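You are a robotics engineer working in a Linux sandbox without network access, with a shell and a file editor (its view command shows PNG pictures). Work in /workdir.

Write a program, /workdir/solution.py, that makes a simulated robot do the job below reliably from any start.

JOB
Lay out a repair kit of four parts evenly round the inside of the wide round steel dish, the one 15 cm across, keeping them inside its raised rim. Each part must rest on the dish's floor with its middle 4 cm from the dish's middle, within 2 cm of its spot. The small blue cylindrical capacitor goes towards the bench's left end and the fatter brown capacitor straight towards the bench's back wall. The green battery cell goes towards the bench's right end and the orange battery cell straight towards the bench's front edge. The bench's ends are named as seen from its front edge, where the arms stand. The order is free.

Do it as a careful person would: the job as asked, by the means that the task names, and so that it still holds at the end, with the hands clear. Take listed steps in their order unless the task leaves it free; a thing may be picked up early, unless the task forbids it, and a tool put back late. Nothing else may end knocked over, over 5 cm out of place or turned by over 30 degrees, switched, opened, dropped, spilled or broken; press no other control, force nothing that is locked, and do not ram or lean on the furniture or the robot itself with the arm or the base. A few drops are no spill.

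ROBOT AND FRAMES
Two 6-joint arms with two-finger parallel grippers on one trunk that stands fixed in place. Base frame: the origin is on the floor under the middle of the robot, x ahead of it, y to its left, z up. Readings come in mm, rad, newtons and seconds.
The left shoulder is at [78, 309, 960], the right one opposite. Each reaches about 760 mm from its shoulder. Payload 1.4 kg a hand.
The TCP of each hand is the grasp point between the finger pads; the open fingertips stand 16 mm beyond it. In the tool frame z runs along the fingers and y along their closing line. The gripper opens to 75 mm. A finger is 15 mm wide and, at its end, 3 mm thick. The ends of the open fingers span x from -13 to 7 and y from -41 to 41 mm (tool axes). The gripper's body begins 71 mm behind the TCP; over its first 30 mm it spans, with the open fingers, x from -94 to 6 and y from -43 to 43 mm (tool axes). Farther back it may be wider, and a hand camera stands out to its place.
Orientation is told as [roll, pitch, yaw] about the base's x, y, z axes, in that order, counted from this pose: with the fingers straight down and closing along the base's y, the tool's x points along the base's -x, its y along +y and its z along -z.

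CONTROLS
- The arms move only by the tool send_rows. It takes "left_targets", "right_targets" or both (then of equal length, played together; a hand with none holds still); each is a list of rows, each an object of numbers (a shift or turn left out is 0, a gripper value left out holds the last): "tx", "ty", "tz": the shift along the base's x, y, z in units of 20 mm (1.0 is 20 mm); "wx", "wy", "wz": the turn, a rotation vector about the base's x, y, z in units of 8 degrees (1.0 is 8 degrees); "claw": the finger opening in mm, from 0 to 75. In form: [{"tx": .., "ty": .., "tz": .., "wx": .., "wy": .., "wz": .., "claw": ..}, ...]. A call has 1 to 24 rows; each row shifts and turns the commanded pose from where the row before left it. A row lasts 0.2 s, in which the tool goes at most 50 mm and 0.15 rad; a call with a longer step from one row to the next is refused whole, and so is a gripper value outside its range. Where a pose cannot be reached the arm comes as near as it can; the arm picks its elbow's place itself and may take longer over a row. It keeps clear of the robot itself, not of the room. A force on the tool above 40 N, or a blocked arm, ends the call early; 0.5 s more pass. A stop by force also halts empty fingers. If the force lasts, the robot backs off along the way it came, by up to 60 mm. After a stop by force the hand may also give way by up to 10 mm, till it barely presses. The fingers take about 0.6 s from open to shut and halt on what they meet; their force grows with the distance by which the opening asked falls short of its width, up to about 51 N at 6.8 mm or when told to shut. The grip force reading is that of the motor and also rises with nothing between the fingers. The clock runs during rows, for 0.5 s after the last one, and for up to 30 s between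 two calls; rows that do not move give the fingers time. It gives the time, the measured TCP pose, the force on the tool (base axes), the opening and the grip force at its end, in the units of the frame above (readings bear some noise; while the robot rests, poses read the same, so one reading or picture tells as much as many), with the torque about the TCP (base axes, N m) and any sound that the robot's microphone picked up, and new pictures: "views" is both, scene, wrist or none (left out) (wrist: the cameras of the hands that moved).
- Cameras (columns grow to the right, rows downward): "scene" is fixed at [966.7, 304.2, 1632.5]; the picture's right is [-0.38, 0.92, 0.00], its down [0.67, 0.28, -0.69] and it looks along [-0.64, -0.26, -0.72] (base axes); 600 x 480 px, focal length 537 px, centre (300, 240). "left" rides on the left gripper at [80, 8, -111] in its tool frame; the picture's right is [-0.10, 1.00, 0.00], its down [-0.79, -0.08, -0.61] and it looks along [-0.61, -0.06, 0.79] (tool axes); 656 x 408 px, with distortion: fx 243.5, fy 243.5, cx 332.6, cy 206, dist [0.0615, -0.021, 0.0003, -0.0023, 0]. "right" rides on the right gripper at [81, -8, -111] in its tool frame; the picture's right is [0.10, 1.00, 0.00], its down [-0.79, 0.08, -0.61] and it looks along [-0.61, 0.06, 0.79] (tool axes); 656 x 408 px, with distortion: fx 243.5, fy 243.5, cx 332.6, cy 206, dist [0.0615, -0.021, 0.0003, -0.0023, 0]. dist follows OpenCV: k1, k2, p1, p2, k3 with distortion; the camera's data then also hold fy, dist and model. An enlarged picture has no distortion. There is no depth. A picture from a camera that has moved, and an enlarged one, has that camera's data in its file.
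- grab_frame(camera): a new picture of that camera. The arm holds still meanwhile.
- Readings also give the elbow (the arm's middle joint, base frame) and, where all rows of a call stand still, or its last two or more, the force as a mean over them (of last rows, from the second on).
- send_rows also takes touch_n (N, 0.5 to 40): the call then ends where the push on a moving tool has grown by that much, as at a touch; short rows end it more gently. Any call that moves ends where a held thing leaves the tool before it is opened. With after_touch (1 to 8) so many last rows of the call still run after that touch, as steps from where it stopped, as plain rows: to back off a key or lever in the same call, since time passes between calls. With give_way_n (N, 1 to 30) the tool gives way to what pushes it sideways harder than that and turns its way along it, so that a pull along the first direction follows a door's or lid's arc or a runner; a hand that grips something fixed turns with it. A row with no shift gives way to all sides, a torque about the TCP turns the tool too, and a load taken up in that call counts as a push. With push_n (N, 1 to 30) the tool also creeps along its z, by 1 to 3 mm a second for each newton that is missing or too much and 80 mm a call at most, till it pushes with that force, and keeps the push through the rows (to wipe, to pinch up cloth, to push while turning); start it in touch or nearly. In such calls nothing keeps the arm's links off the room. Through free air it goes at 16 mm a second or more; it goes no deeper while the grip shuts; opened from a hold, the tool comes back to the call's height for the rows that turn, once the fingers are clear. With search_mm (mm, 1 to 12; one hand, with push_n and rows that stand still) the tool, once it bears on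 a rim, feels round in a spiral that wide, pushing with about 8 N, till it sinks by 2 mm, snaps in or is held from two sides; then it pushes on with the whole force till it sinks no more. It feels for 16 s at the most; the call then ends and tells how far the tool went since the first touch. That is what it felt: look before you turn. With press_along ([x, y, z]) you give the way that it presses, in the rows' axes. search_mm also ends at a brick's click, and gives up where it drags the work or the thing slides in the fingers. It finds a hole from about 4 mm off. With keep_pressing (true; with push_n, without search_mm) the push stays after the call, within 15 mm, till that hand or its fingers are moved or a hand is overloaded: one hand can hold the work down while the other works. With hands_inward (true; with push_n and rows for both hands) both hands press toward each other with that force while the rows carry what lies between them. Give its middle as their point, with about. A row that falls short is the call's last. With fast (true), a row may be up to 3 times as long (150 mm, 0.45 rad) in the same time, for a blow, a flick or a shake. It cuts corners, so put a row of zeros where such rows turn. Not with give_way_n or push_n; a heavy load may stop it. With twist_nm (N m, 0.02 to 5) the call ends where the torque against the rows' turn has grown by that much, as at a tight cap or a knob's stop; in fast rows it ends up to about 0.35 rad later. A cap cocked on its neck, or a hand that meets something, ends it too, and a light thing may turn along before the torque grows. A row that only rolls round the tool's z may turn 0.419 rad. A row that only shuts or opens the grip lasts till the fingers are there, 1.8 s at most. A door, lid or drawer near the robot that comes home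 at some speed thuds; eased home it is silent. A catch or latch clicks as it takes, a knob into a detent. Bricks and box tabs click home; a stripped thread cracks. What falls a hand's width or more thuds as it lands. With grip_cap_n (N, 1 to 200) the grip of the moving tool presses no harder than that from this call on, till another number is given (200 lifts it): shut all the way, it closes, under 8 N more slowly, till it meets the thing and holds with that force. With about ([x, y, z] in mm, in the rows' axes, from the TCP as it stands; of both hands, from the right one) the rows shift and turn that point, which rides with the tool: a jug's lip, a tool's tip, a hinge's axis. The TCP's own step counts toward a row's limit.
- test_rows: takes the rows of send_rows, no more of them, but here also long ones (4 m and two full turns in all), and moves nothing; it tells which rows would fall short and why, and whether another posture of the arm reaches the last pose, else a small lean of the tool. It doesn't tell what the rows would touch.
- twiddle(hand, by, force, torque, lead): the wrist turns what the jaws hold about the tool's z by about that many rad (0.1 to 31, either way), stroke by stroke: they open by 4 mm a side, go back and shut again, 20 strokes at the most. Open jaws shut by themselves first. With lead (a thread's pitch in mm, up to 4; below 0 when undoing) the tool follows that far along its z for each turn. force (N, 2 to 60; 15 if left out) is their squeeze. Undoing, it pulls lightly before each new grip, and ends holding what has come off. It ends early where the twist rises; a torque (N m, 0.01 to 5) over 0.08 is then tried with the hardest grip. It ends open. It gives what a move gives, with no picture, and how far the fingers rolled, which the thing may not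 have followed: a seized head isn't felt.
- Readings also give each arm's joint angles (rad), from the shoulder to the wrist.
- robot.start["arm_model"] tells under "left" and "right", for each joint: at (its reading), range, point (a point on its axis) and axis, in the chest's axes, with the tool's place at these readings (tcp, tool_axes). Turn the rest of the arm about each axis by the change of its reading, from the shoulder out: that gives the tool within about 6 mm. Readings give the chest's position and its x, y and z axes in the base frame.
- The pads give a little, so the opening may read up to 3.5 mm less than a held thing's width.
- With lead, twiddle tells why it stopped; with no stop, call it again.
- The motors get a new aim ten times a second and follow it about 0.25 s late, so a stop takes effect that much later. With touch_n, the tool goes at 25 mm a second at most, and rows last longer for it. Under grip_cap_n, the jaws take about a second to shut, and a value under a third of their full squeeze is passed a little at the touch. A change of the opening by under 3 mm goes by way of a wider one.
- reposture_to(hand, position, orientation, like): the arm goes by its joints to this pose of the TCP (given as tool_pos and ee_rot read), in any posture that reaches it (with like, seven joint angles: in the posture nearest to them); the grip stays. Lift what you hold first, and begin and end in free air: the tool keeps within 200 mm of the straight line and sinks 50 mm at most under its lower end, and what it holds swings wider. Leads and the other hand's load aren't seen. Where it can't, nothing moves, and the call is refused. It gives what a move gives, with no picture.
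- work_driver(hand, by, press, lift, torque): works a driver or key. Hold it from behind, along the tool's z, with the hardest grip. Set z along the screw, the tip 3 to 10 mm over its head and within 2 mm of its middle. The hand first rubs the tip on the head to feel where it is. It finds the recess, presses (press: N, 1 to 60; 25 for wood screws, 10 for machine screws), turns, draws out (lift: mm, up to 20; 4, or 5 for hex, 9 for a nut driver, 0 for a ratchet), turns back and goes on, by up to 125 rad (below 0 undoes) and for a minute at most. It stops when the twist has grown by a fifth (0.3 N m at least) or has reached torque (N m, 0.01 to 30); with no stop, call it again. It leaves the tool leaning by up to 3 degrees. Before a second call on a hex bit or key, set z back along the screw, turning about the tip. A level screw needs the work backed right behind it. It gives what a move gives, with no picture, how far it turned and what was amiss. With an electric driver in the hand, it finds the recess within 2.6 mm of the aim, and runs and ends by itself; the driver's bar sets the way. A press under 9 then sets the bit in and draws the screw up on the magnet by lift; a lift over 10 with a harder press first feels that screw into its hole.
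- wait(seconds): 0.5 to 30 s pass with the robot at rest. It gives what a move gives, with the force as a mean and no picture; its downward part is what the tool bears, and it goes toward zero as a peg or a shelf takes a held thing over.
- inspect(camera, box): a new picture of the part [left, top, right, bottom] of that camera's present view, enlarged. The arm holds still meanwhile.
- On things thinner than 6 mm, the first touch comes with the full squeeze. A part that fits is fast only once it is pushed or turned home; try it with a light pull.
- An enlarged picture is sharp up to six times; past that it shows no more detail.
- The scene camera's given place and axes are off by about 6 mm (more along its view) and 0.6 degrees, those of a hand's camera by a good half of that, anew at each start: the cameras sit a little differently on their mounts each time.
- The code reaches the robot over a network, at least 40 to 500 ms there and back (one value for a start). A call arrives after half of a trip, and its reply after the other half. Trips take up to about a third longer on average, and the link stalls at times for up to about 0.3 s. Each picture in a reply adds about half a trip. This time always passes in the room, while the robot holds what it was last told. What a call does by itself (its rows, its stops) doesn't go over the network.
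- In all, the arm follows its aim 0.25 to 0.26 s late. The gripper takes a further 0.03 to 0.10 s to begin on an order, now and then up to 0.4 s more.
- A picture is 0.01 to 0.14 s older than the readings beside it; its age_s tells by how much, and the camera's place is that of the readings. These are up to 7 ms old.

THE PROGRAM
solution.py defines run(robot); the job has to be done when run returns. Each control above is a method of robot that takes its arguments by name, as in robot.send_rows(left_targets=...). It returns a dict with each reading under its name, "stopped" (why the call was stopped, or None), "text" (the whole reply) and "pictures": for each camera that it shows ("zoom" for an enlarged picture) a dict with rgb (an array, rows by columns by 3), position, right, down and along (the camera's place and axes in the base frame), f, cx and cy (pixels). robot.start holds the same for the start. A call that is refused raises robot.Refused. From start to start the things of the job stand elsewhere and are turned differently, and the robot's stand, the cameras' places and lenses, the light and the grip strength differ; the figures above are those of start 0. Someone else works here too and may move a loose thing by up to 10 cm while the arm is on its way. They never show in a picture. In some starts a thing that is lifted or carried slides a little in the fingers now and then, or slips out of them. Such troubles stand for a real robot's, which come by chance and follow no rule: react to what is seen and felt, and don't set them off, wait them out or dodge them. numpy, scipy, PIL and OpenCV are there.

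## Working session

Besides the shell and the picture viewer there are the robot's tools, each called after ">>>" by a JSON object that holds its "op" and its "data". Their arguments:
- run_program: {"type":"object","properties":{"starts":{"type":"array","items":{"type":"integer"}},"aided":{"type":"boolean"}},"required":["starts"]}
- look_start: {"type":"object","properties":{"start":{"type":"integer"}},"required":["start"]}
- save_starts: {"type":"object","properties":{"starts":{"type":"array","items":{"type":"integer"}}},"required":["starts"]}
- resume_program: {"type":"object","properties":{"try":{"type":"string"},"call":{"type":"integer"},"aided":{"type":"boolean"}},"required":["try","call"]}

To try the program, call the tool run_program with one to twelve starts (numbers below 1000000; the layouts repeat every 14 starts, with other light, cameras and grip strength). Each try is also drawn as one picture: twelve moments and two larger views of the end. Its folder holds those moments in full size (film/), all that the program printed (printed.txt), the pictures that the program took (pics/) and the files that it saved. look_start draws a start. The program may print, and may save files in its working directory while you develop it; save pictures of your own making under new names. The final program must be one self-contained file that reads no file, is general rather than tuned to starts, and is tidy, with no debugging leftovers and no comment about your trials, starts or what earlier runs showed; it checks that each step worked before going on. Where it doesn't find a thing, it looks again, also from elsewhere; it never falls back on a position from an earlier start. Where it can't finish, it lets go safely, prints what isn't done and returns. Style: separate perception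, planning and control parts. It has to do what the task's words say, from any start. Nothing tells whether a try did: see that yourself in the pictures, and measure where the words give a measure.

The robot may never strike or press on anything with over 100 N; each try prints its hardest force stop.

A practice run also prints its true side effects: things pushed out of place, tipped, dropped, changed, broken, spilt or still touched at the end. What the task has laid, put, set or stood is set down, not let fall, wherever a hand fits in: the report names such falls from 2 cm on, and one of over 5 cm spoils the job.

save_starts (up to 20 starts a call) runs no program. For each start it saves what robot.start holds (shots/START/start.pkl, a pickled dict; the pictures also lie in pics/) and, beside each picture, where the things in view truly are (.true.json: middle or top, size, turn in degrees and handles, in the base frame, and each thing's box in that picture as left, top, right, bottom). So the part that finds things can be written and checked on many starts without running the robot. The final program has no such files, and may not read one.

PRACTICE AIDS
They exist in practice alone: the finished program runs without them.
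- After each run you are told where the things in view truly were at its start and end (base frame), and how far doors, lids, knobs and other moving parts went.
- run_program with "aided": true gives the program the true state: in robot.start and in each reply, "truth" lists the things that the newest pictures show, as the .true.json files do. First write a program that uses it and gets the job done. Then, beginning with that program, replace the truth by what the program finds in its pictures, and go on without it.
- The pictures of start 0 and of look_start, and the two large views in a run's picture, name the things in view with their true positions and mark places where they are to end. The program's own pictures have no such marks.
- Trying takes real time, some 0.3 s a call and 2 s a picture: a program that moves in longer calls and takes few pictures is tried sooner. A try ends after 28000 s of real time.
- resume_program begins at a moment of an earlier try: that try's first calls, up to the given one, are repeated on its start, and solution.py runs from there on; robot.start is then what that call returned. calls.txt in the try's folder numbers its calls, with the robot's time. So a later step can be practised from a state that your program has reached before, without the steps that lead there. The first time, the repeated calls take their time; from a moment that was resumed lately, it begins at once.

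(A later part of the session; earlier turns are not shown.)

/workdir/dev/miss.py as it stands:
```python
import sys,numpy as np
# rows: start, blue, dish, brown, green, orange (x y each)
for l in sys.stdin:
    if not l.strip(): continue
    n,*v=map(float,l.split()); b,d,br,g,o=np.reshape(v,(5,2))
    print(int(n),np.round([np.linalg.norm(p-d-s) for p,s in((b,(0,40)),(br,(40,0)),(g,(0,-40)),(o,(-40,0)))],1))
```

>>> {"op": "run_program", "data": {"starts": [469014,658183,972904,53497,854704,457287,95430,288099,208020,682523,861024,452743]}}

```text
start 469014: the program ran to its end; ended at 400 s after 276 calls; force stops 0; side effects: none; picture: runs/019_start469014/film.png
truly, at the start (base frame, mm): capacitor middle [480.0, 373.0, 856.0], turned -90.0 degrees; steel parts dish middle [469.0, -108.0, 871.0], turned -90.0 degrees; capacitor middle [517.0, 297.0, 858.0], turned -90.0 degrees; battery cell middle [481.0, -326.0, 857.0], turned -90.0 degrees; battery cell middle [545.0, -325.0, 857.0], turned -90.0 degrees; windowed chip middle [653.0, 478.0, 859.0], turned -92.0 degrees; spare memory chip middle [652.0, 535.0, 858.0], turned -95.0 degrees; blue wiping cloth middle [474.0, 778.0, 851.0]; tester socket lever middle [685.0, 389.0, 901.0], turned to 0.0 degrees (shut 0.0, open 85.0); chip tray middle [672.0, 500.0, 854.0], turned -90.0 degrees; red test probe middle [634.0, -366.0, 856.0], turned -90.0 degrees; windowed chip middle [691.0, 478.0, 859.0], turned -87.0 degrees
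truly, at the end (base frame, mm): capacitor middle [469.0, -72.0, 870.0], turned 168.0 degrees; steel parts dish middle [469.0, -109.0, 871.0], turned -90.0 degrees; capacitor middle [510.0, -112.0, 872.0], turned -70.0 degrees; battery cell middle [471.0, -145.0, 871.0], turned 171.0 degrees; battery cell middle [428.0, -111.0, 871.0], turned 91.0 degrees; red test probe middle [634.0, -366.0, 856.0], turned -90.0 degrees
truly, parts that move: tester socket lever turns from 0 (shut) to 85 (open) degrees: 0 at the start, 0 to 0 on the way, 0 at the end; colour trimmer turns from 0 (shut) to 240 (open) degrees: 40 at the start, 40 to 40 on the way, 40 at the end; test key slides from 0 (shut) to 2 (open) mm: -0 at the start, -0 to -0 on the way, -0 at the end
All four parts lie on their spots.

start 658183: the program ran to its end; ended at 428 s after 282 calls; force stops 0; side effects: none; picture: runs/019_start658183/film.png
truly, at the start (base frame, mm): capacitor middle [491.0, 282.0, 856.0], turned -90.0 degrees; steel parts dish middle [499.0, -81.0, 871.0], turned -90.0 degrees; capacitor middle [519.0, 393.0, 858.0], turned -90.0 degrees; battery cell middle [468.0, -274.0, 857.0], turned -90.0 degrees; battery cell middle [596.0, -253.0, 857.0], turned -90.0 degrees; windowed chip middle [653.0, 528.0, 859.0], turned -92.0 degrees; tester socket lever middle [685.0, 440.0, 901.0], turned to 0.0 degrees (shut 0.0, open 85.0); chip tray middle [672.0, 550.0, 854.0], turned -90.0 degrees
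truly, at the end (base frame, mm): capacitor middle [486.0, 39.0, 870.0], turned 164.0 degrees; steel parts dish middle [489.0, -5.0, 871.0], turned -92.0 degrees; capacitor middle [531.0, -3.0, 872.0], turned 99.0 degrees; battery cell middle [484.0, -45.0, 871.0], turned 167.0 degrees; battery cell middle [445.0, -4.0, 871.0], turned -103.0 degrees
truly, parts that move: tester socket lever turns from 0 (shut) to 85 (open) degrees: 0 at the start, 0 to 0 on the way, 0 at the end; test key slides from 0 (shut) to 2 (open) mm: -0 at the start, -0 to -0 on the way, -0 at the end; colour trimmer turns from 0 (shut) to 240 (open) degrees: 40 at the start, 40 to 40 on the way, 40 at the end; eraser timer dial turns from 0 (shut) to 270 (open) degrees: 0 at the start, 0 to 0 on the way, 0 at the end
All four parts lie on their spots.

start 972904: the program ran to its end; ended at 425 s after 294 calls; force stops 0; side effects: none; picture: runs/019_start972904/film.png
truly, at the start (base frame, mm): capacitor middle [531.0, 266.0, 856.0], turned -90.0 degrees; steel parts dish middle [509.0, 93.0, 871.0], turned -90.0 degrees; capacitor middle [591.0, 318.0, 858.0], turned -90.0 degrees; battery cell middle [428.0, -263.0, 857.0], turned -90.0 degrees; battery cell middle [603.0, -262.0, 857.0], turned -90.0 degrees; blue wiping cloth middle [474.0, 828.0, 851.0]; windowed chip middle [653.0, 528.0, 859.0], turned -92.0 degrees
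truly, at the end (base frame, mm): capacitor middle [519.0, 134.0, 870.0], turned 5.0 degrees; steel parts dish middle [509.0, 93.0, 871.0], turned -90.0 degrees; capacitor middle [550.0, 79.0, 872.0], turned -71.0 degrees; battery cell middle [508.0, 62.0, 871.0], turned -163.0 degrees; battery cell middle [472.0, 91.0, 871.0], turned -112.0 degrees
truly, parts that move: colour trimmer turns from 0 (shut) to 240 (open) degrees: 40 at the start, 40 to 40 on the way, 40 at the end; test key slides from 0 (shut) to 2 (open) mm: -0 at the start, -0 to -0 on the way, -0 at the end; tester socket lever turns from 0 (shut) to 85 (open) degrees: 0 at the start, 0 to 0 on the way, 0 at the end
All four parts lie on their spots.

start 53497: the program ran to its end; ended at 400 s after 279 calls; force stops 0; side effects: none; picture: runs/019_start53497/film.png
truly, at the start (base frame, mm): capacitor middle [407.0, 216.0, 856.0], turned -90.0 degrees; steel parts dish middle [423.0, 85.0, 871.0], turned -90.0 degrees; capacitor middle [439.0, 278.0, 858.0], turned -90.0 degrees; battery cell middle [478.0, -306.0, 857.0], turned -90.0 degrees; battery cell middle [531.0, -289.0, 857.0], turned -90.0 degrees; blue wiping cloth middle [424.0, 778.0, 851.0]; windowed chip middle [603.0, 478.0, 859.0], turned -92.0 degrees; spare memory chip middle [602.0, 535.0, 858.0], turned -95.0 degrees; chip tray middle [622.0, 500.0, 854.0], turned -90.0 degrees; tester socket lever middle [635.0, 389.0, 901.0], turned to 0.0 degrees (shut 0.0, open 85.0); windowed chip middle [641.0, 478.0, 859.0], turned -87.0 degrees; spare memory chip middle [642.0, 535.0, 858.0], turned -86.0 degrees; flux brush middle [592.0, 700.0, 860.0], turned -86.0 degrees; test key middle [642.0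, 330.0, 878.0], slid to -0.0 (shut 0.0, open 2.0)
truly, at the end (base frame, mm): capacitor middle [425.0, 126.0, 870.0], turned 10.0 degrees; steel parts dish middle [423.0, 85.0, 871.0], turned -90.0 degrees; capacitor middle [460.0, 86.0, 872.0], turned 88.0 degrees; battery cell middle [420.0, 45.0, 871.0], turned 169.0 degrees; battery cell middle [380.0, 81.0, 871.0], turned -81.0 degrees; red test probe middle [584.0, -366.0, 856.0], turned -90.0 degrees; windowed chip middle [603.0, 478.0, 859.0], turned -92.0 degrees; red banana plug middle [616.0, -345.0, 855.0], turned 63.0 degrees; blue wiping cloth middle [424.0, 778.0, 851.0]; chip tray middle [622.0, 500.0, 854.0], turned -90.0 degrees; windowed chip middle [641.0, 478.0, 859.0], turned -87.0 degrees
truly, parts that move: tester socket lever turns from 0 (shut) to 85 (open) degrees: 0 at the start, 0 to 0 on the way, 0 at the end; test key slides from 0 (shut) to 2 (open) mm: -0 at the start, -0 to -0 on the way, -0 at the end; colour trimmer turns from 0 (shut) to 240 (open) degrees: 40 at the start, 40 to 40 on the way, 40 at the end
All four parts lie on their spots.

start 854704: the program ran to its end; ended at 432 s after 267 calls; force stops 0; side effects: none; picture: runs/019_start854704/film.png
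truly, at the start (base frame, mm): capacitor middle [508.0, 259.0, 856.0], turned -90.0 degrees; steel parts dish middle [477.0, 76.0, 871.0], turned -90.0 degrees; capacitor middle [549.0, 244.0, 858.0], turned -90.0 degrees; battery cell middle [407.0, -265.0, 857.0], turned -90.0 degrees; battery cell middle [570.0, -247.0, 857.0], turned -90.0 degrees; windowed chip middle [653.0, 528.0, 859.0], turned -92.0 degrees; spare memory chip middle [652.0, 585.0, 858.0], turned -95.0 degrees; blue wiping cloth middle [474.0, 828.0, 851.0]
truly, at the end (base frame, mm): capacitor middle [483.0, 117.0, 870.0], turned 11.0 degrees; steel parts dish middle [477.0, 76.0, 871.0], turned -90.0 degrees; capacitor middle [517.0, 69.0, 872.0], turned -81.0 degrees; battery cell middle [481.0, 42.0, 871.0], turned -179.0 degrees; battery cell middle [437.0, 75.0, 871.0], turned -100.0 degrees
truly, parts that move: colour trimmer turns from 0 (shut) to 240 (open) degrees: 40 at the start, 40 to 40 on the way, 40 at the end; test key slides from 0 (shut) to 2 (open) mm: -0 at the start, -0 to -0 on the way, -0 at the end; tester socket lever turns from 0 (shut) to 85 (open) degrees: 0 at the start, 0 to 0 on the way, 0 at the end; top tool cabinet drawer slides from 0 (shut) to 335 (open) mm: 0 at the start, 0 to 0 on the way, 0 at the end
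All four parts lie on their spots.

start 457287: the program ran to its end; ended at 424 s after 292 calls; force stops 0; side effects: none; picture: runs/019_start457287/film.png
truly, at the start (base frame, mm): capacitor middle [429.0, 237.0, 856.0], turned -90.0 degrees; steel parts dish middle [424.0, -63.0, 871.0], turned -90.0 degrees; capacitor middle [528.0, 190.0, 858.0], turned -90.0 degrees; battery cell middle [449.0, -330.0, 857.0], turned -90.0 degrees; battery cell middle [534.0, -316.0, 857.0], turned -90.0 degrees; red test probe middle [634.0, -366.0, 856.0], turned -90.0 degrees; red banana plug middle [666.0, -345.0, 855.0], turned 63.0 degrees; black test probe middle [706.0, -366.0, 856.0], turned -90.0 degrees
truly, at the end (base frame, mm): capacitor middle [422.0, -23.0, 870.0], turned -179.0 degrees; steel parts dish middle [424.0, -63.0, 871.0], turned -90.0 degrees; capacitor middle [465.0, -68.0, 872.0], turned -70.0 degrees; battery cell middle [425.0, -102.0, 871.0], turned 170.0 degrees; battery cell middle [385.0, -62.0, 871.0], turned -89.0 degrees; red test probe middle [634.0, -366.0, 856.0], turned -90.0 degrees
truly, parts that move: test key slides from 0 (shut) to 2 (open) mm: -0 at the start, -0 to -0 on the way, -0 at the end; tester socket lever turns from 0 (shut) to 85 (open) degrees: 0 at the start, 0 to 0 on the way, 0 at the end; colour trimmer turns from 0 (shut) to 240 (open) degrees: 40 at the start, 40 to 40 on the way, 40 at the end
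All four parts lie on their spots.

start 95430: the program ran to its end; ended at 472 s after 294 calls; force stops 0; side effects: none; picture: runs/019_start95430/film.png
truly, at the start (base frame, mm): capacitor middle [465.0, 205.0, 856.0], turned -90.0 degrees; steel parts dish middle [434.0, -14.0, 871.0], turned -90.0 degrees; capacitor middle [603.0, 193.0, 858.0], turned -90.0 degrees; battery cell middle [423.0, -374.0, 857.0], turned -90.0 degrees; battery cell middle [592.0, -359.0, 857.0], turned -90.0 degrees; blue wiping cloth middle [474.0, 728.0, 851.0]; windowed chip middle [653.0, 428.0, 859.0], turned -92.0 degrees; spare memory chip middle [652.0, 485.0, 858.0], turned -95.0 degrees; chip tray middle [672.0, 450.0, 854.0], turned -90.0 degrees; tester socket lever middle [685.0, 339.0, 901.0], turned to 0.0 degrees (shut 0.0, open 85.0); windowed chip middle [691.0, 428.0, 859.0], turned -87.0 degrees; flux brush middle [642.0, 650.0, 860.0], turned -86.0 degrees; spare memory chip middle [692.0, 485.0, 858.0], turned -86.0 degrees
truly, at the end (base frame, mm): capacitor middle [429.0, 27.0, 870.0], turned -179.0 degrees; steel parts dish middle [434.0, -14.0, 871.0], turned -90.0 degrees; capacitor middle [471.0, -16.0, 872.0], turned -89.0 degrees; battery cell middle [432.0, -56.0, 871.0], turned 170.0 degrees; battery cell middle [389.0, -12.0, 871.0], turned 100.0 degrees; blue wiping cloth middle [474.0, 728.0, 851.0]; red test probe middle [634.0, -416.0, 856.0], turned -90.0 degrees
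truly, parts that move: tester socket lever turns from 0 (shut) to 85 (open) degrees: 0 at the start, 0 to 0 on the way, 0 at the end; test key slides from 0 (shut) to 2 (open) mm: -0 at the start, -0 to -0 on the way, -0 at the end; colour trimmer turns from 0 (shut) to 240 (open) degrees: 40 at the start, 40 to 40 on the way, 40 at the end; top tool cabinet drawer slides from 0 (shut) to 335 (open) mm: 0 at the start, 0 to 0 on the way, 0 at the end
All four parts lie on their spots.

start 288099: the program ran to its end; ended at 394 s after 286 calls; force stops 0; side effects: none; picture: runs/019_start288099/film.png
truly, at the start (base frame, mm): capacitor middle [380.0, 174.0, 856.0], turned -90.0 degrees; steel parts dish middle [428.0, -138.0, 871.0], turned -90.0 degrees; capacitor middle [498.0, 310.0, 858.0], turned -90.0 degrees; battery cell middle [441.0, -365.0, 857.0], turned -90.0 degrees; battery cell middle [524.0, -376.0, 857.0], turned -90.0 degrees; tester socket lever middle [685.0, 339.0, 901.0], turned to 0.0 degrees (shut 0.0, open 85.0); windowed chip middle [653.0, 428.0, 859.0], turned -92.0 degrees; test key middle [692.0, 280.0, 878.0], slid to -0.0 (shut 0.0, open 2.0); spare memory chip middle [652.0, 485.0, 858.0], turned -95.0 degrees; chip tray middle [672.0, 450.0, 854.0], turned -90.0 degrees; windowed chip middle [691.0, 428.0, 859.0], turned -87.0 degrees; memory chip tester middle [718.0, 310.0, 872.0], turned -90.0 degrees
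truly, at the end (base frame, mm): capacitor middle [428.0, -97.0, 870.0], turned -168.0 degrees; steel parts dish middle [428.0, -138.0, 871.0], turned -90.0 degrees; capacitor middle [468.0, -142.0, 872.0], turned -70.0 degrees; battery cell middle [428.0, -178.0, 871.0], turned 171.0 degrees; battery cell middle [388.0, -139.0, 871.0], turned 92.0 degrees; red test probe middle [634.0, -416.0, 856.0], turned -90.0 degrees
truly, parts that move: tester socket lever turns from 0 (shut) to 85 (open) degrees: 0 at the start, 0 to 0 on the way, 0 at the end; test key slides from 0 (shut) to 2 (open) mm: -0 at the start, -0 to -0 on the way, -0 at the end; eraser timer dial turns from 0 (shut) to 270 (open) degrees: 0 at the start, 0 to 0 on the way, 0 at the end
All four parts lie on their spots.

start 208020: the program ran to its end; ended at 435 s after 264 calls; force stops 0; side effects: none; picture: runs/019_start208020/film.png
truly, at the start (base frame, mm): capacitor middle [431.0, 293.0, 856.0], turned -90.0 degrees; steel parts dish middle [494.0, 18.0, 871.0], turned -90.0 degrees; capacitor middle [492.0, 316.0, 858.0], turned -90.0 degrees; battery cell middle [499.0, -278.0, 857.0], turned -90.0 degrees; battery cell middle [602.0, -263.0, 857.0], turned -90.0 degrees
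truly, at the end (base frame, mm): capacitor middle [494.0, 58.0, 870.0], turned 176.0 degrees; steel parts dish middle [494.0, 18.0, 871.0], turned -90.0 degrees; capacitor middle [534.0, 13.0, 872.0], turned -82.0 degrees; battery cell middle [496.0, -16.0, 871.0], turned -179.0 degrees; battery cell middle [448.0, 18.0, 871.0], turned -99.0 degrees; red test probe middle [634.0, -366.0, 856.0], turned -90.0 degrees
truly, parts that move: colour trimmer turns from 0 (shut) to 240 (open) degrees: 40 at the start, 40 to 40 on the way, 40 at the end; test key slides from 0 (shut) to 2 (open) mm: -0 at the start, -0 to -0 on the way, -0 at the end; tester socket lever turns from 0 (shut) to 85 (open) degrees: 0 at the start, 0 to 0 on the way, 0 at the end
All four parts lie on their spots.

start 682523: the program ran to its end; ended at 386 s after 274 calls; force stops 0; side effects: none; picture: runs/019_start682523/film.png
truly, at the start (base frame, mm): capacitor middle [555.0, 286.0, 856.0], turned -90.0 degrees; steel parts dish middle [555.0, 69.0, 871.0], turned -90.0 degrees; capacitor middle [615.0, 393.0, 858.0], turned -90.0 degrees; battery cell middle [554.0, -290.0, 857.0], turned -90.0 degrees; battery cell middle [581.0, -276.0, 857.0], turned -90.0 degrees; blue wiping cloth middle [524.0, 778.0, 851.0]
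truly, at the end (base frame, mm): capacitor middle [551.0, 108.0, 870.0], turned 178.0 degrees; steel parts dish middle [555.0, 69.0, 871.0], turned -90.0 degrees; capacitor middle [593.0, 73.0, 872.0], turned 107.0 degrees; battery cell middle [561.0, 31.0, 871.0], turned -141.0 degrees; battery cell middle [521.0, 72.0, 871.0], turned -139.0 degrees
truly, parts that move: test key slides from 0 (shut) to 2 (open) mm: -0 at the start, -0 to -0 on the way, -0 at the end; tester socket lever turns from 0 (shut) to 85 (open) degrees: 0 at the start, 0 to 0 on the way, 0 at the end; colour trimmer turns from 0 (shut) to 240 (open) degrees: 40 at the start, 40 to 40 on the way, 40 at the end; eraser timer dial turns from 0 (shut) to 270 (open) degrees: 0 at the start, 0 to 0 on the way, 0 at the end; top tool cabinet drawer slides from 0 (shut) to 335 (open) mm: 0 at the start, 0 to 0 on the way, 0 at the end
All four parts lie on their spots.

start 861024: the program ran to its end; ended at 642 s after 427 calls; force stops 0; side effects: none; picture: runs/019_start861024/film.png
truly, at the start (base frame, mm): capacitor middle [484.0, 230.0, 856.0], turned -90.0 degrees; steel parts dish middle [564.0, 29.0, 871.0], turned -90.0 degrees; capacitor middle [557.0, 205.0, 858.0], turned -90.0 degrees; battery cell middle [391.0, -283.0, 857.0], turned -90.0 degrees; battery cell middle [476.0, -265.0, 857.0], turned -90.0 degrees; blue wiping cloth middle [474.0, 778.0, 851.0]; windowed chip middle [653.0, 478.0, 859.0], turned -92.0 degrees; spare memory chip middle [652.0, 535.0, 858.0], turned -95.0 degrees; red test probe middle [634.0, -366.0, 856.0], turned -90.0 degrees; red banana plug middle [666.0, -345.0, 855.0], turned 63.0 degrees; tester socket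 lever middle [685.0, 389.0, 901.0], turned to 0.0 degrees (shut 0.0, open 85.0); chip tray middle [672.0, 500.0, 854.0], turned -90.0 degrees
truly, at the end (base frame, mm): capacitor middle [565.0, 68.0, 870.0], turned -167.0 degrees; steel parts dish middle [564.0, 29.0, 871.0], turned -90.0 degrees; capacitor middle [607.0, 28.0, 872.0], turned -67.0 degrees; battery cell middle [570.0, -4.0, 871.0], turned -160.0 degrees; battery cell middle [529.0, 33.0, 871.0], turned -120.0 degrees; red test probe middle [634.0, -366.0, 856.0], turned -90.0 degrees
truly, parts that move: tester socket lever turns from 0 (shut) to 85 (open) degrees: 0 at the start, 0 to 0 on the way, 0 at the end; colour trimmer turns from 0 (shut) to 240 (open) degrees: 40 at the start, 40 to 40 on the way, 40 at the end; test key slides from 0 (shut) to 2 (open) mm: -0 at the start, -0 to -0 on the way, -0 at the end
Setback: the fingers don't come down beside the orange cell.
All four parts lie on their spots.

start 452743: the program ran to its end; ended at 404 s after 267 calls; force stops 0; side effects: none; picture: runs/019_start452743/film.png
truly, at the start (base frame, mm): capacitor middle [441.0, 247.0, 856.0], turned -90.0 degrees; steel parts dish middle [486.0, -29.0, 871.0], turned -90.0 degrees; capacitor middle [548.0, 196.0, 858.0], turned -90.0 degrees; battery cell middle [526.0, -332.0, 857.0], turned -90.0 degrees; battery cell middle [632.0, -323.0, 857.0], turned -90.0 degrees
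truly, at the end (base frame, mm): capacitor middle [488.0, 10.0, 870.0], turned 177.0 degrees; steel parts dish middle [486.0, -29.0, 871.0], turned -90.0 degrees; capacitor middle [528.0, -35.0, 872.0], turned -71.0 degrees; battery cell middle [485.0, -66.0, 871.0], turned -11.0 degrees; battery cell middle [443.0, -27.0, 871.0], turned 90.0 degrees
truly, parts that move: test key slides from 0 (shut) to 2 (open) mm: -0 at the start, -0 to -0 on the way, -0 at the end; tester socket lever turns from 0 (shut) to 85 (open) degrees: 0 at the start, 0 to 0 on the way, 0 at the end; colour trimmer turns from 0 (shut) to 240 (open) degrees: 40 at the start, 40 to 40 on the way, 40 at the end
All four parts lie on their spots.
```

```bash
cd /workdir && python dev/miss.py <<'E'
469014 469 -72 469 -109 510 -112 471 -145 428 -111
658183 486 39 489 -5 531 -3 484 -45 445 -4
972904 519 134 509 93 550 79 508 62 472 91
53497 425 126 423 85 460 86 420 45 380 81
854704 483 117 477 76 517 69 481 42 437 75
457287 422 -23 424 -63 465 -68 425 -102 385 -62
95430 429 27 434 -14 471 -16 432 -56 389 -12
288099 428 -97 428 -138 468 -142 428 -178 388 -139
208020 494 58 494 18 534 13 496 -16 448 18
682523 551 108 555 69 593 73 561 31 521 72
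861024 565 68 564 29 607 28 570 -4 529 33
452743 488 10 486 -29 528 -35 485 -66 443 -27
E
```

```text
469014 [3.  3.2 4.5 2.2]
658183 [5.  2.8 5.  4.1]
972904 [10.  14.   9.1  3.6]
53497 [2.2 3.2 3.  5. ]
854704 [6.1 7.  7.2 1. ]
457287 [2.  5.1 1.4 1.4]
95430 [5.1 3.6 2.8 5.4]
288099 [1. 4. 0. 1.]
208020 [0.  5.  6.3 6. ]
682523 [4.1 4.5 6.3 6.7]
861024 [1.4 3.2 9.2 6.4]
452743 [2.2 6.3 3.2 3.6]
```

View /workdir/runs/019_start658183/film.png

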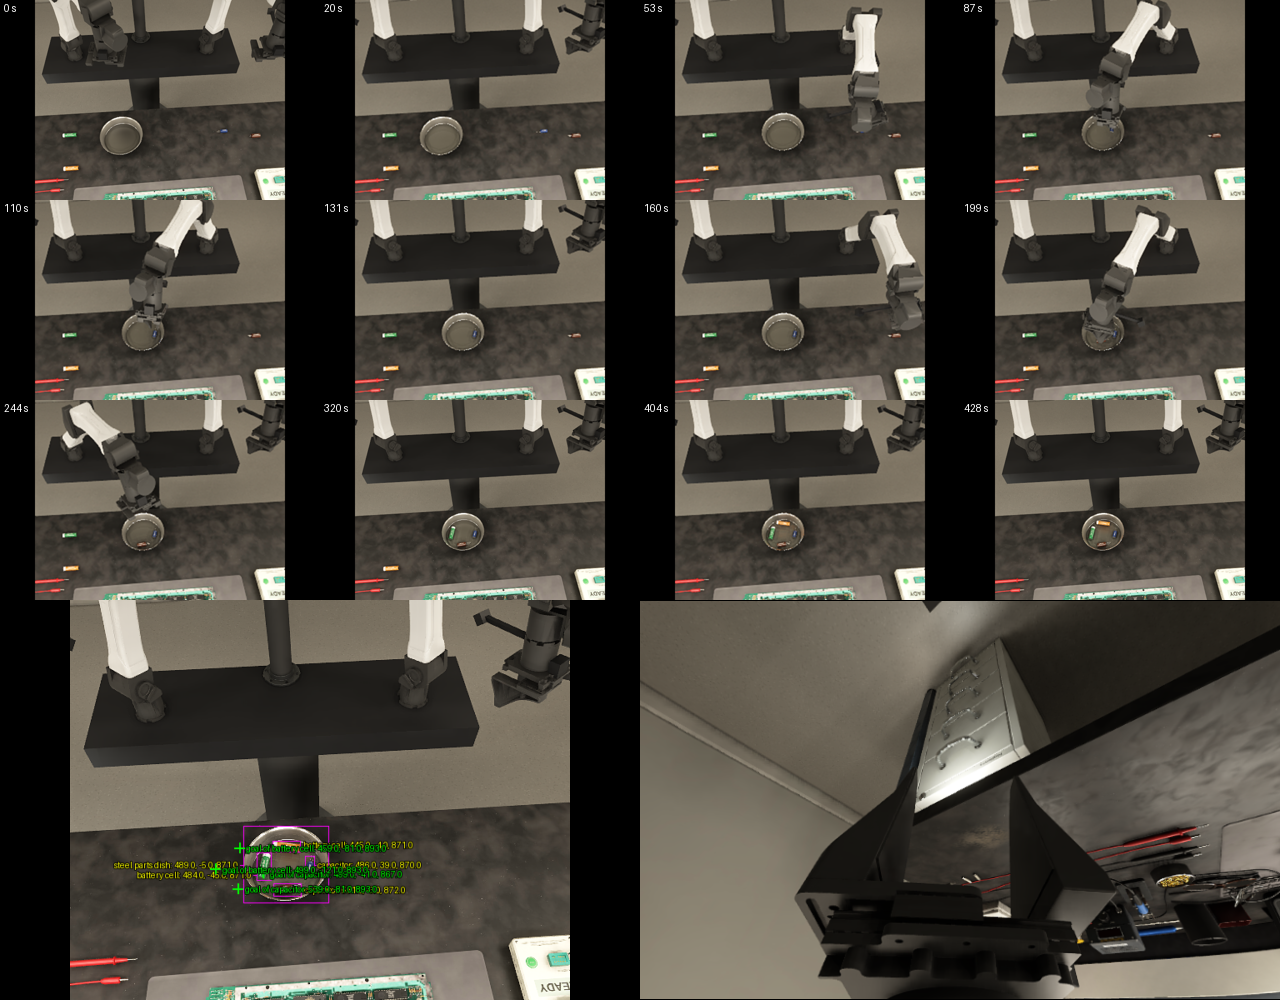

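View /workdir/runs/019_start861024/film.png

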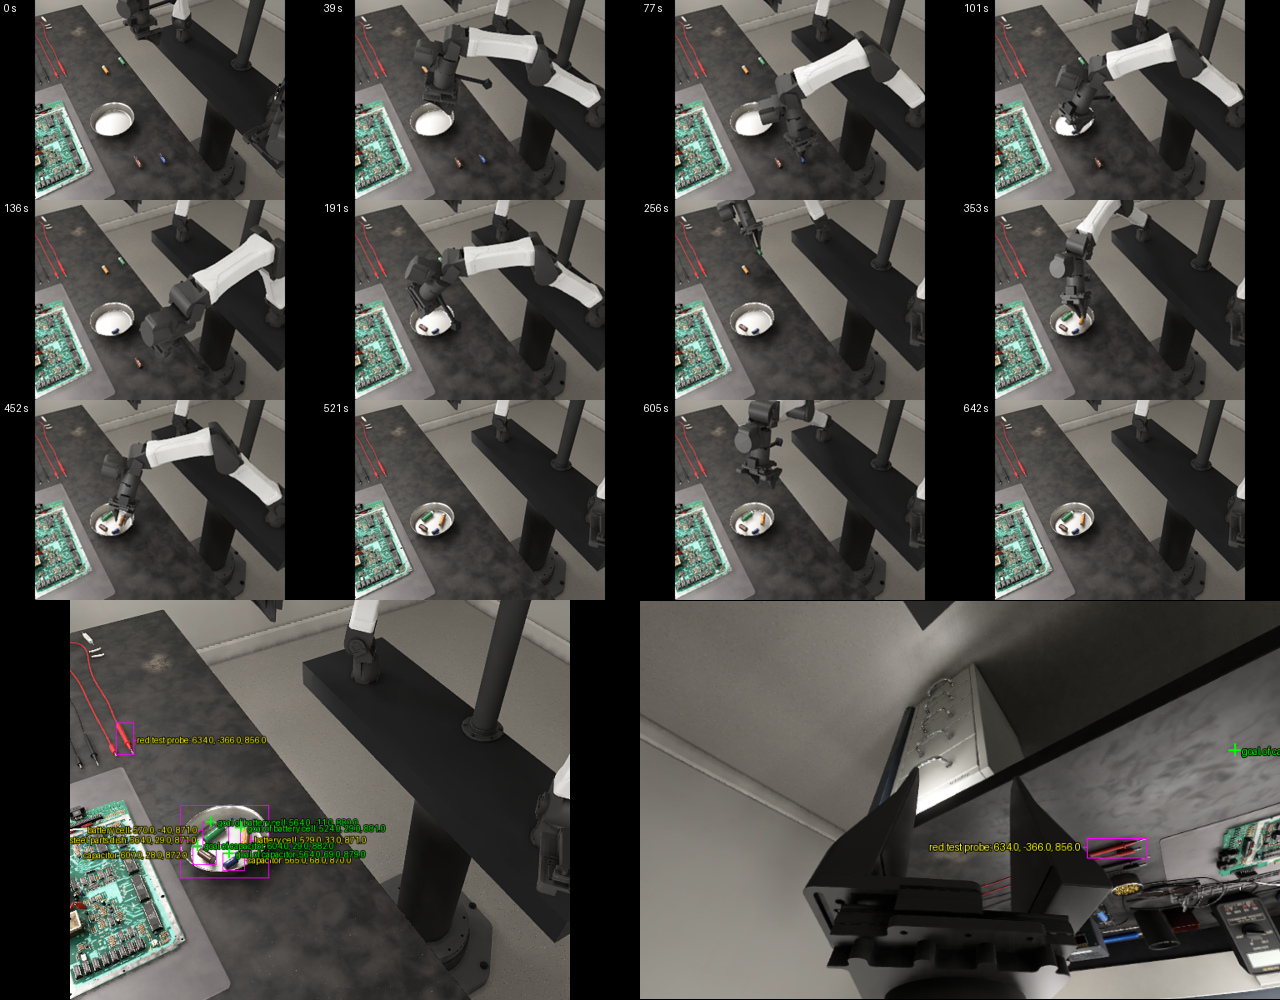

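>>> {"op": "run_program", "data": {"starts": [698976,187403,457800,24333,397981,749243,513135,334399,714906,293157,132284,254925]}}

```text
start 698976: the program ran to its end; ended at 670 s after 379 calls; force stops 0; side effects: none; picture: runs/020_start698976/film.png
truly, at the start (base frame, mm): capacitor middle [466.0, 269.0, 856.0], turned -90.0 degrees; steel parts dish middle [508.0, 83.0, 871.0], turned -90.0 degrees; capacitor middle [591.0, 317.0, 858.0], turned -90.0 degrees; battery cell middle [455.0, -265.0, 857.0], turned -90.0 degrees; battery cell middle [583.0, -256.0, 857.0], turned -90.0 degrees; windowed chip middle [653.0, 528.0, 859.0], turned -92.0 degrees; spare memory chip middle [652.0, 585.0, 858.0], turned -95.0 degrees; blue wiping cloth middle [474.0, 828.0, 851.0]
truly, at the end (base frame, mm): capacitor middle [506.0, 122.0, 870.0], turned -179.0 degrees; steel parts dish middle [507.0, 83.0, 871.0], turned -88.0 degrees; capacitor middle [548.0, 84.0, 872.0], turned 102.0 degrees; battery cell middle [496.0, 45.0, 871.0], turned 170.0 degrees; battery cell middle [468.0, 91.0, 871.0], turned -81.0 degrees; red test probe middle [634.0, -316.0, 856.0], turned -90.0 degrees
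truly, parts that move: colour trimmer turns from 0 (shut) to 240 (open) degrees: 40 at the start, 40 to 40 on the way, 40 at the end; test key slides from 0 (shut) to 2 (open) mm: -0 at the start, -0 to -0 on the way, -0 at the end; tester socket lever turns from 0 (shut) to 85 (open) degrees: 0 at the start, 0 to 0 on the way, 0 at the end
All four parts lie on their spots.

start 187403: the program ran to its end; ended at 410 s after 271 calls; force stops 0; side effects: none; picture: runs/020_start187403/film.png
truly, at the start (base frame, mm): capacitor middle [398.0, 266.0, 856.0], turned -90.0 degrees; steel parts dish middle [525.0, 28.0, 871.0], turned -90.0 degrees; capacitor middle [553.0, 223.0, 858.0], turned -90.0 degrees; battery cell middle [458.0, -280.0, 857.0], turned -90.0 degrees; battery cell middle [594.0, -271.0, 857.0], turned -90.0 degrees
truly, at the end (base frame, mm): capacitor middle [523.0, 69.0, 870.0], turned -179.0 degrees; steel parts dish middle [525.0, 28.0, 871.0], turned -90.0 degrees; capacitor middle [571.0, 27.0, 872.0], turned -66.0 degrees; battery cell middle [528.0, -6.0, 871.0], turned -176.0 degrees; battery cell middle [488.0, 28.0, 871.0], turned -89.0 degrees; red test probe middle [634.0, -366.0, 856.0], turned -90.0 degrees
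truly, parts that move: colour trimmer turns from 0 (shut) to 240 (open) degrees: 40 at the start, 40 to 40 on the way, 40 at the end; test key slides from 0 (shut) to 2 (open) mm: -0 at the start, -0 to -0 on the way, -0 at the end; tester socket lever turns from 0 (shut) to 85 (open) degrees: 0 at the start, 0 to 0 on the way, 0 at the end
All four parts lie on their spots.

start 457800: the program ran to its end; ended at 383 s after 272 calls; force stops 0; side effects: none; picture: runs/020_start457800/film.png
truly, at the start (base frame, mm): capacitor middle [480.0, 373.0, 856.0], turned -90.0 degrees; steel parts dish middle [469.0, -108.0, 871.0], turned -90.0 degrees; capacitor middle [517.0, 297.0, 858.0], turned -90.0 degrees; battery cell middle [481.0, -326.0, 857.0], turned -90.0 degrees; battery cell middle [545.0, -325.0, 857.0], turned -90.0 degrees; windowed chip middle [653.0, 478.0, 859.0], turned -92.0 degrees; spare memory chip middle [652.0, 535.0, 858.0], turned -95.0 degrees; blue wiping cloth middle [474.0, 778.0, 851.0]; tester socket lever middle [685.0, 389.0, 901.0], turned to 0.0 degrees (shut 0.0, open 85.0); chip tray middle [672.0, 500.0, 854.0], turned -90.0 degrees; windowed chip middle [691.0, 478.0, 859.0], turned -87.0 degrees
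truly, at the end (base frame, mm): capacitor middle [470.0, -72.0, 870.0], turned 151.0 degrees; steel parts dish middle [469.0, -108.0, 871.0], turned -90.0 degrees; capacitor middle [513.0, -115.0, 872.0], turned -69.0 degrees; battery cell middle [473.0, -149.0, 871.0], turned 179.0 degrees; battery cell middle [425.0, -109.0, 871.0], turned 102.0 degrees; red test probe middle [634.0, -366.0, 856.0], turned -90.0 degrees
truly, parts that move: tester socket lever turns from 0 (shut) to 85 (open) degrees: 0 at the start, 0 to 0 on the way, 0 at the end; colour trimmer turns from 0 (shut) to 240 (open) degrees: 40 at the start, 40 to 40 on the way, 40 at the end; test key slides from 0 (shut) to 2 (open) mm: -0 at the start, -0 to -0 on the way, -0 at the end
All four parts lie on their spots.

start 24333: the program ran to its end; ended at 388 s after 274 calls; force stops 0; side effects: none; picture: runs/020_start24333/film.png
truly, at the start (base frame, mm): capacitor middle [491.0, 282.0, 856.0], turned -90.0 degrees; steel parts dish middle [499.0, -81.0, 871.0], turned -90.0 degrees; capacitor middle [519.0, 393.0, 858.0], turned -90.0 degrees; battery cell middle [468.0, -274.0, 857.0], turned -90.0 degrees; battery cell middle [596.0, -253.0, 857.0], turned -90.0 degrees; windowed chip middle [653.0, 528.0, 859.0], turned -92.0 degrees; tester socket lever middle [685.0, 439.0, 901.0], turned to 0.0 degrees (shut 0.0, open 85.0); chip tray middle [672.0, 550.0, 854.0], turned -90.0 degrees
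truly, at the end (base frame, mm): capacitor middle [495.0, -44.0, 870.0], turned 169.0 degrees; steel parts dish middle [499.0, -81.0, 871.0], turned -90.0 degrees; capacitor middle [540.0, -79.0, 872.0], turned 98.0 degrees; battery cell middle [494.0, -122.0, 871.0], turned 167.0 degrees; battery cell middle [456.0, -84.0, 871.0], turned -92.0 degrees
truly, parts that move: tester socket lever turns from 0 (shut) to 85 (open) degrees: 0 at the start, 0 to 0 on the way, 0 at the end; colour trimmer turns from 0 (shut) to 240 (open) degrees: 40 at the start, 40 to 40 on the way, 40 at the end; test key slides from 0 (shut) to 2 (open) mm: -0 at the start, -0 to -0 on the way, -0 at the end
All four parts lie on their spots.

start 397981: the program ran to its end; ended at 395 s after 261 calls; force stops 0; side effects: none; picture: runs/020_start397981/film.png
truly, at the start (base frame, mm): capacitor middle [407.0, 216.0, 856.0], turned -90.0 degrees; steel parts dish middle [423.0, 85.0, 871.0], turned -90.0 degrees; capacitor middle [439.0, 278.0, 858.0], turned -90.0 degrees; battery cell middle [478.0, -306.0, 857.0], turned -90.0 degrees; battery cell middle [531.0, -289.0, 857.0], turned -90.0 degrees; blue wiping cloth middle [424.0, 778.0, 851.0]; windowed chip middle [603.0, 478.0, 859.0], turned -92.0 degrees; spare memory chip middle [602.0, 535.0, 858.0], turned -95.0 degrees; chip tray middle [622.0, 500.0, 854.0], turned -90.0 degrees; tester socket lever middle [635.0, 389.0, 901.0], turned to 0.0 degrees (shut 0.0, open 85.0); windowed chip middle [641.0, 478.0, 859.0], turned -87.0 degrees; spare memory chip middle [642.0, 535.0, 858.0], turned -86.0 degrees; test key middle [642.0, 330.0, 878.0], slid to -0.0 (shut 0.0, open 2.0)
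truly, at the end (base frame, mm): capacitor middle [424.0, 126.0, 870.0], turned 11.0 degrees; steel parts dish middle [423.0, 85.0, 871.0], turned -90.0 degrees; capacitor middle [460.0, 85.0, 872.0], turned 89.0 degrees; battery cell middle [420.0, 43.0, 871.0], turned 168.0 degrees; battery cell middle [379.0, 82.0, 871.0], turned -92.0 degrees; red test probe middle [584.0, -366.0, 856.0], turned -90.0 degrees; windowed chip middle [603.0, 478.0, 859.0], turned -92.0 degrees; red banana plug middle [616.0, -345.0, 855.0], turned 63.0 degrees; chip tray middle [622.0, 500.0, 854.0], turned -90.0 degrees; windowed chip middle [641.0, 478.0, 859.0], turned -87.0 degrees
truly, parts that move: tester socket lever turns from 0 (shut) to 85 (open) degrees: 0 at the start, 0 to 0 on the way, 0 at the end; test key slides from 0 (shut) to 2 (open) mm: -0 at the start, -0 to -0 on the way, -0 at the end; colour trimmer turns from 0 (shut) to 240 (open) degrees: 40 at the start, 40 to 40 on the way, 40 at the end
All four parts lie on their spots.

start 749243: the program ran to its end; ended at 373 s after 270 calls; force stops 0; side effects: none; picture: runs/020_start749243/film.png
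truly, at the start (base frame, mm): capacitor middle [429.0, 237.0, 856.0], turned -90.0 degrees; steel parts dish middle [424.0, -63.0, 871.0], turned -90.0 degrees; capacitor middle [528.0, 190.0, 858.0], turned -90.0 degrees; battery cell middle [449.0, -330.0, 857.0], turned -90.0 degrees; battery cell middle [534.0, -316.0, 857.0], turned -90.0 degrees; red test probe middle [634.0, -366.0, 856.0], turned -90.0 degrees
truly, at the end (base frame, mm): capacitor middle [422.0, -23.0, 870.0], turned -179.0 degrees; steel parts dish middle [424.0, -63.0, 871.0], turned -90.0 degrees; capacitor middle [466.0, -68.0, 872.0], turned -72.0 degrees; battery cell middle [424.0, -102.0, 871.0], turned 170.0 degrees; battery cell middle [384.0, -65.0, 871.0], turned -80.0 degrees; red test probe middle [634.0, -366.0, 856.0], turned -90.0 degrees
truly, parts that move: colour trimmer turns from 0 (shut) to 240 (open) degrees: 40 at the start, 40 to 40 on the way, 40 at the end; test key slides from 0 (shut) to 2 (open) mm: -0 at the start, -0 to -0 on the way, -0 at the end; tester socket lever turns from 0 (shut) to 85 (open) degrees: 0 at the start, 0 to 0 on the way, 0 at the end; top tool cabinet drawer slides from 0 (shut) to 335 (open) mm: 0 at the start, 0 to 0 on the way, 0 at the end
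All four parts lie on their spots.

start 513135: the program ran to its end; ended at 371 s after 269 calls; force stops 0; side effects: none; picture: runs/020_start513135/film.png
truly, at the start (base frame, mm): capacitor middle [380.0, 174.0, 856.0], turned -90.0 degrees; steel parts dish middle [428.0, -138.0, 871.0], turned -90.0 degrees; capacitor middle [498.0, 310.0, 858.0], turned -90.0 degrees; battery cell middle [441.0, -365.0, 857.0], turned -90.0 degrees; battery cell middle [524.0, -376.0, 857.0], turned -90.0 degrees; tester socket lever middle [685.0, 339.0, 901.0], turned to 0.0 degrees (shut 0.0, open 85.0); windowed chip middle [653.0, 428.0, 859.0], turned -92.0 degrees; test key middle [692.0, 280.0, 878.0], slid to -0.0 (shut 0.0, open 2.0); spare memory chip middle [652.0, 485.0, 858.0], turned -95.0 degrees; chip tray middle [672.0, 450.0, 854.0], turned -90.0 degrees; windowed chip middle [691.0, 428.0, 859.0], turned -87.0 degrees; memory chip tester middle [718.0, 310.0, 872.0], turned -90.0 degrees
truly, at the end (base frame, mm): capacitor middle [432.0, -101.0, 870.0], turned 9.0 degrees; steel parts dish middle [428.0, -138.0, 871.0], turned -90.0 degrees; capacitor middle [469.0, -143.0, 872.0], turned -70.0 degrees; battery cell middle [428.0, -177.0, 871.0], turned -9.0 degrees; battery cell middle [386.0, -137.0, 871.0], turned 92.0 degrees; red test probe middle [634.0, -416.0, 856.0], turned -90.0 degrees
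truly, parts that move: tester socket lever turns from 0 (shut) to 85 (open) degrees: 0 at the start, 0 to 0 on the way, 0 at the end; test key slides from 0 (shut) to 2 (open) mm: -0 at the start, -0 to -0 on the way, -0 at the end; eraser timer dial turns from 0 (shut) to 270 (open) degrees: 0 at the start, 0 to 0 on the way, 0 at the end
All four parts lie on their spots.

start 334399: the program ran to its end; ended at 427 s after 283 calls; force stops 0; side effects: none; picture: runs/020_start334399/film.png
truly, at the start (base frame, mm): capacitor middle [555.0, 286.0, 856.0], turned -90.0 degrees; steel parts dish middle [555.0, 69.0, 871.0], turned -90.0 degrees; capacitor middle [615.0, 393.0, 858.0], turned -90.0 degrees; battery cell middle [554.0, -290.0, 857.0], turned -90.0 degrees; battery cell middle [581.0, -276.0, 857.0], turned -90.0 degrees; blue wiping cloth middle [523.0, 778.0, 851.0]
truly, at the end (base frame, mm): capacitor middle [555.0, 107.0, 870.0], turned -180.0 degrees; steel parts dish middle [555.0, 69.0, 871.0], turned -90.0 degrees; capacitor middle [593.0, 66.0, 872.0], turned 99.0 degrees; battery cell middle [555.0, 35.0, 871.0], turned 41.0 degrees; battery cell middle [521.0, 76.0, 871.0], turned -149.0 degrees
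truly, parts that move: test key slides from 0 (shut) to 2 (open) mm: -0 at the start, -0 to -0 on the way, -0 at the end; tester socket lever turns from 0 (shut) to 85 (open) degrees: 0 at the start, 0 to 0 on the way, 0 at the end; colour trimmer turns from 0 (shut) to 240 (open) degrees: 40 at the start, 40 to 40 on the way, 40 at the end; eraser timer dial turns from 0 (shut) to 270 (open) degrees: 0 at the start, 0 to 0 on the way, 0 at the end
All four parts lie on their spots.

start 714906: the program ran to its end; ended at 523 s after 286 calls; force stops 0; side effects: none; picture: runs/020_start714906/film.png
truly, at the start (base frame, mm): capacitor middle [484.0, 230.0, 856.0], turned -90.0 degrees; steel parts dish middle [564.0, 29.0, 871.0], turned -90.0 degrees; capacitor middle [557.0, 205.0, 858.0], turned -90.0 degrees; battery cell middle [391.0, -283.0, 857.0], turned -90.0 degrees; battery cell middle [476.0, -265.0, 857.0], turned -90.0 degrees; blue wiping cloth middle [474.0, 778.0, 851.0]; windowed chip middle [653.0, 478.0, 859.0], turned -92.0 degrees; spare memory chip middle [652.0, 535.0, 858.0], turned -95.0 degrees; chip tray middle [672.0, 500.0, 854.0], turned -90.0 degrees; tester socket lever middle [685.0, 389.0, 901.0], turned to 0.0 degrees (shut 0.0, open 85.0)
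truly, at the end (base frame, mm): capacitor middle [564.0, 70.0, 870.0], turned 21.0 degrees; steel parts dish middle [564.0, 29.0, 871.0], turned -90.0 degrees; capacitor middle [609.0, 28.0, 872.0], turned -69.0 degrees; battery cell middle [563.0, -7.0, 871.0], turned -165.0 degrees; battery cell middle [525.0, 37.0, 871.0], turned -75.0 degrees; red test probe middle [634.0, -366.0, 856.0], turned -90.0 degrees
truly, parts that move: tester socket lever turns from 0 (shut) to 85 (open) degrees: 0 at the start, 0 to 0 on the way, 0 at the end; test key slides from 0 (shut) to 2 (open) mm: -0 at the start, -0 to -0 on the way, -0 at the end; colour trimmer turns from 0 (shut) to 240 (open) degrees: 40 at the start, 40 to 40 on the way, 40 at the end
All four parts lie on their spots.

start 293157: the program ran to its end; ended at 476 s after 267 calls; force stops 0; side effects: none; picture: runs/020_start293157/film.png
truly, at the start (base frame, mm): capacitor middle [441.0, 247.0, 856.0], turned -90.0 degrees; steel parts dish middle [486.0, -29.0, 871.0], turned -90.0 degrees; capacitor middle [548.0, 196.0, 858.0], turned -90.0 degrees; battery cell middle [526.0, -332.0, 857.0], turned -90.0 degrees; battery cell middle [632.0, -323.0, 857.0], turned -90.0 degrees
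truly, at the end (base frame, mm): capacitor middle [484.0, 11.0, 870.0], turned 177.0 degrees; steel parts dish middle [486.0, -29.0, 871.0], turned -90.0 degrees; capacitor middle [528.0, -35.0, 872.0], turned -71.0 degrees; battery cell middle [486.0, -66.0, 871.0], turned -9.0 degrees; battery cell middle [444.0, -27.0, 871.0], turned 90.0 degrees
truly, parts that move: test key slides from 0 (shut) to 2 (open) mm: -0 at the start, -0 to -0 on the way, -0 at the end; colour trimmer turns from 0 (shut) to 240 (open) degrees: 40 at the start, 40 to 40 on the way, 40 at the end; tester socket lever turns from 0 (shut) to 85 (open) degrees: 0 at the start, 0 to 0 on the way, 0 at the end
All four parts lie on their spots.

start 132284: the program ran to its end; ended at 1486 s after 885 calls; force stops 0; side effects: none; picture: runs/020_start132284/film.png
truly, at the start (base frame, mm): capacitor middle [466.0, 269.0, 856.0], turned -90.0 degrees; steel parts dish middle [508.0, 83.0, 871.0], turned -90.0 degrees; capacitor middle [591.0, 317.0, 858.0], turned -90.0 degrees; battery cell middle [455.0, -265.0, 857.0], turned -90.0 degrees; battery cell middle [583.0, -256.0, 857.0], turned -90.0 degrees; windowed chip middle [653.0, 528.0, 859.0], turned -92.0 degrees; spare memory chip middle [652.0, 585.0, 858.0], turned -95.0 degrees
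truly, at the end (base frame, mm): capacitor middle [506.0, 122.0, 870.0], turned -180.0 degrees; steel parts dish middle [508.0, 83.0, 871.0], turned -90.0 degrees; capacitor middle [546.0, 84.0, 872.0], turned 98.0 degrees; battery cell middle [455.0, -265.0, 857.0], turned -90.0 degrees; battery cell middle [583.0, -256.0, 857.0], turned -90.0 degrees; red test probe middle [634.0, -316.0, 856.0], turned -90.0 degrees; red banana plug middle [666.0, -295.0, 855.0], turned 63.0 degrees; red test lead middle [654.0, -572.0, 852.0]; fuse middle [600.0, -685.0, 853.0], turned -10.0 degrees; black test probe middle [706.0, -316.0, 856.0], turned -90.0 degrees
truly, parts that move: colour trimmer turns from 0 (shut) to 240 (open) degrees: 40 at the start, 40 to 40 on the way, 40 at the end; test key slides from 0 (shut) to 2 (open) mm: -0 at the start, -0 to -0 on the way, -0 at the end; tester socket lever turns from 0 (shut) to 85 (open) degrees: 0 at the start, 0 to 0 on the way, 0 at the end
Setback: the fingers came to rest -27 mm off the height of the green cell.
Setback: the fingers came to rest -26 mm off the height of the orange cell.
Setback: the fingers don't come down beside the green cell.
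Setback: the fingers came to rest -29 mm off the height of the orange cell.
Setback: the green cell isn't under the fingers any more.
Setback: the fingers came to rest -30 mm off the height of the orange cell.
Setback: the green cell isn't under the fingers any more.
Setback: the fingers came to rest -26 mm off the height of the orange cell.
Setback: the fingers came to rest -27 mm off the height of the green cell.
Setback: the fingers came to rest -29 mm off the height of the orange cell.
Setback: the green cell isn't under the fingers any more.
Setback: the fingers came to rest -29 mm off the height of the orange cell.
Setback: the green cell isn't under the fingers any more.
Setback: the fingers came to rest -27 mm off the height of the orange cell.
Setback: the green cell isn't under the fingers any more.
Setback: the fingers came to rest -28 mm off the height of the orange cell.
Setback: the green cell isn't under the fingers any more.
Setback: the fingers came to rest -29 mm off the height of the orange cell.
Setback: the green cell isn't under the fingers any more.
Setback: the fingers came to rest -29 mm off the height of the orange cell.
Setback: the green cell isn't under the fingers any more.
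Setback: the fingers came to rest -30 mm off the height of the orange cell.
Setback: the green cell isn't under the fingers any more.
Setback: the fingers came to rest -28 mm off the height of the orange cell.
Not done: the green cell isn't set down properly, 309 mm from its spot.
Not done: the orange cell isn't set down properly, 356 mm from its spot.

start 254925: the program ran to its end; ended at 512 s after 289 calls; force stops 0; side effects: none; picture: runs/020_start254925/film.png
truly, at the start (base frame, mm): capacitor middle [398.0, 266.0, 856.0], turned -90.0 degrees; steel parts dish middle [525.0, 28.0, 871.0], turned -90.0 degrees; capacitor middle [553.0, 223.0, 858.0], turned -90.0 degrees; battery cell middle [458.0, -280.0, 857.0], turned -90.0 degrees; battery cell middle [594.0, -271.0, 857.0], turned -90.0 degrees; red test probe middle [634.0, -366.0, 856.0], turned -90.0 degrees; red banana plug middle [666.0, -345.0, 855.0], turned 63.0 degrees
truly, at the end (base frame, mm): capacitor middle [523.0, 66.0, 870.0], turned 169.0 degrees; steel parts dish middle [525.0, 28.0, 871.0], turned -90.0 degrees; capacitor middle [567.0, 27.0, 872.0], turned -76.0 degrees; battery cell middle [526.0, -9.0, 871.0], turned 172.0 degrees; battery cell middle [491.0, 30.0, 871.0], turned -109.0 degrees; red test probe middle [634.0, -366.0, 856.0], turned -90.0 degrees
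truly, parts that move: test key slides from 0 (shut) to 2 (open) mm: -0 at the start, -0 to -0 on the way, -0 at the end; tester socket lever turns from 0 (shut) to 85 (open) degrees: 0 at the start, 0 to 0 on the way, 0 at the end; colour trimmer turns from 0 (shut) to 240 (open) degrees: 40 at the start, 40 to 40 on the way, 40 at the end
All four parts lie on their spots.
```

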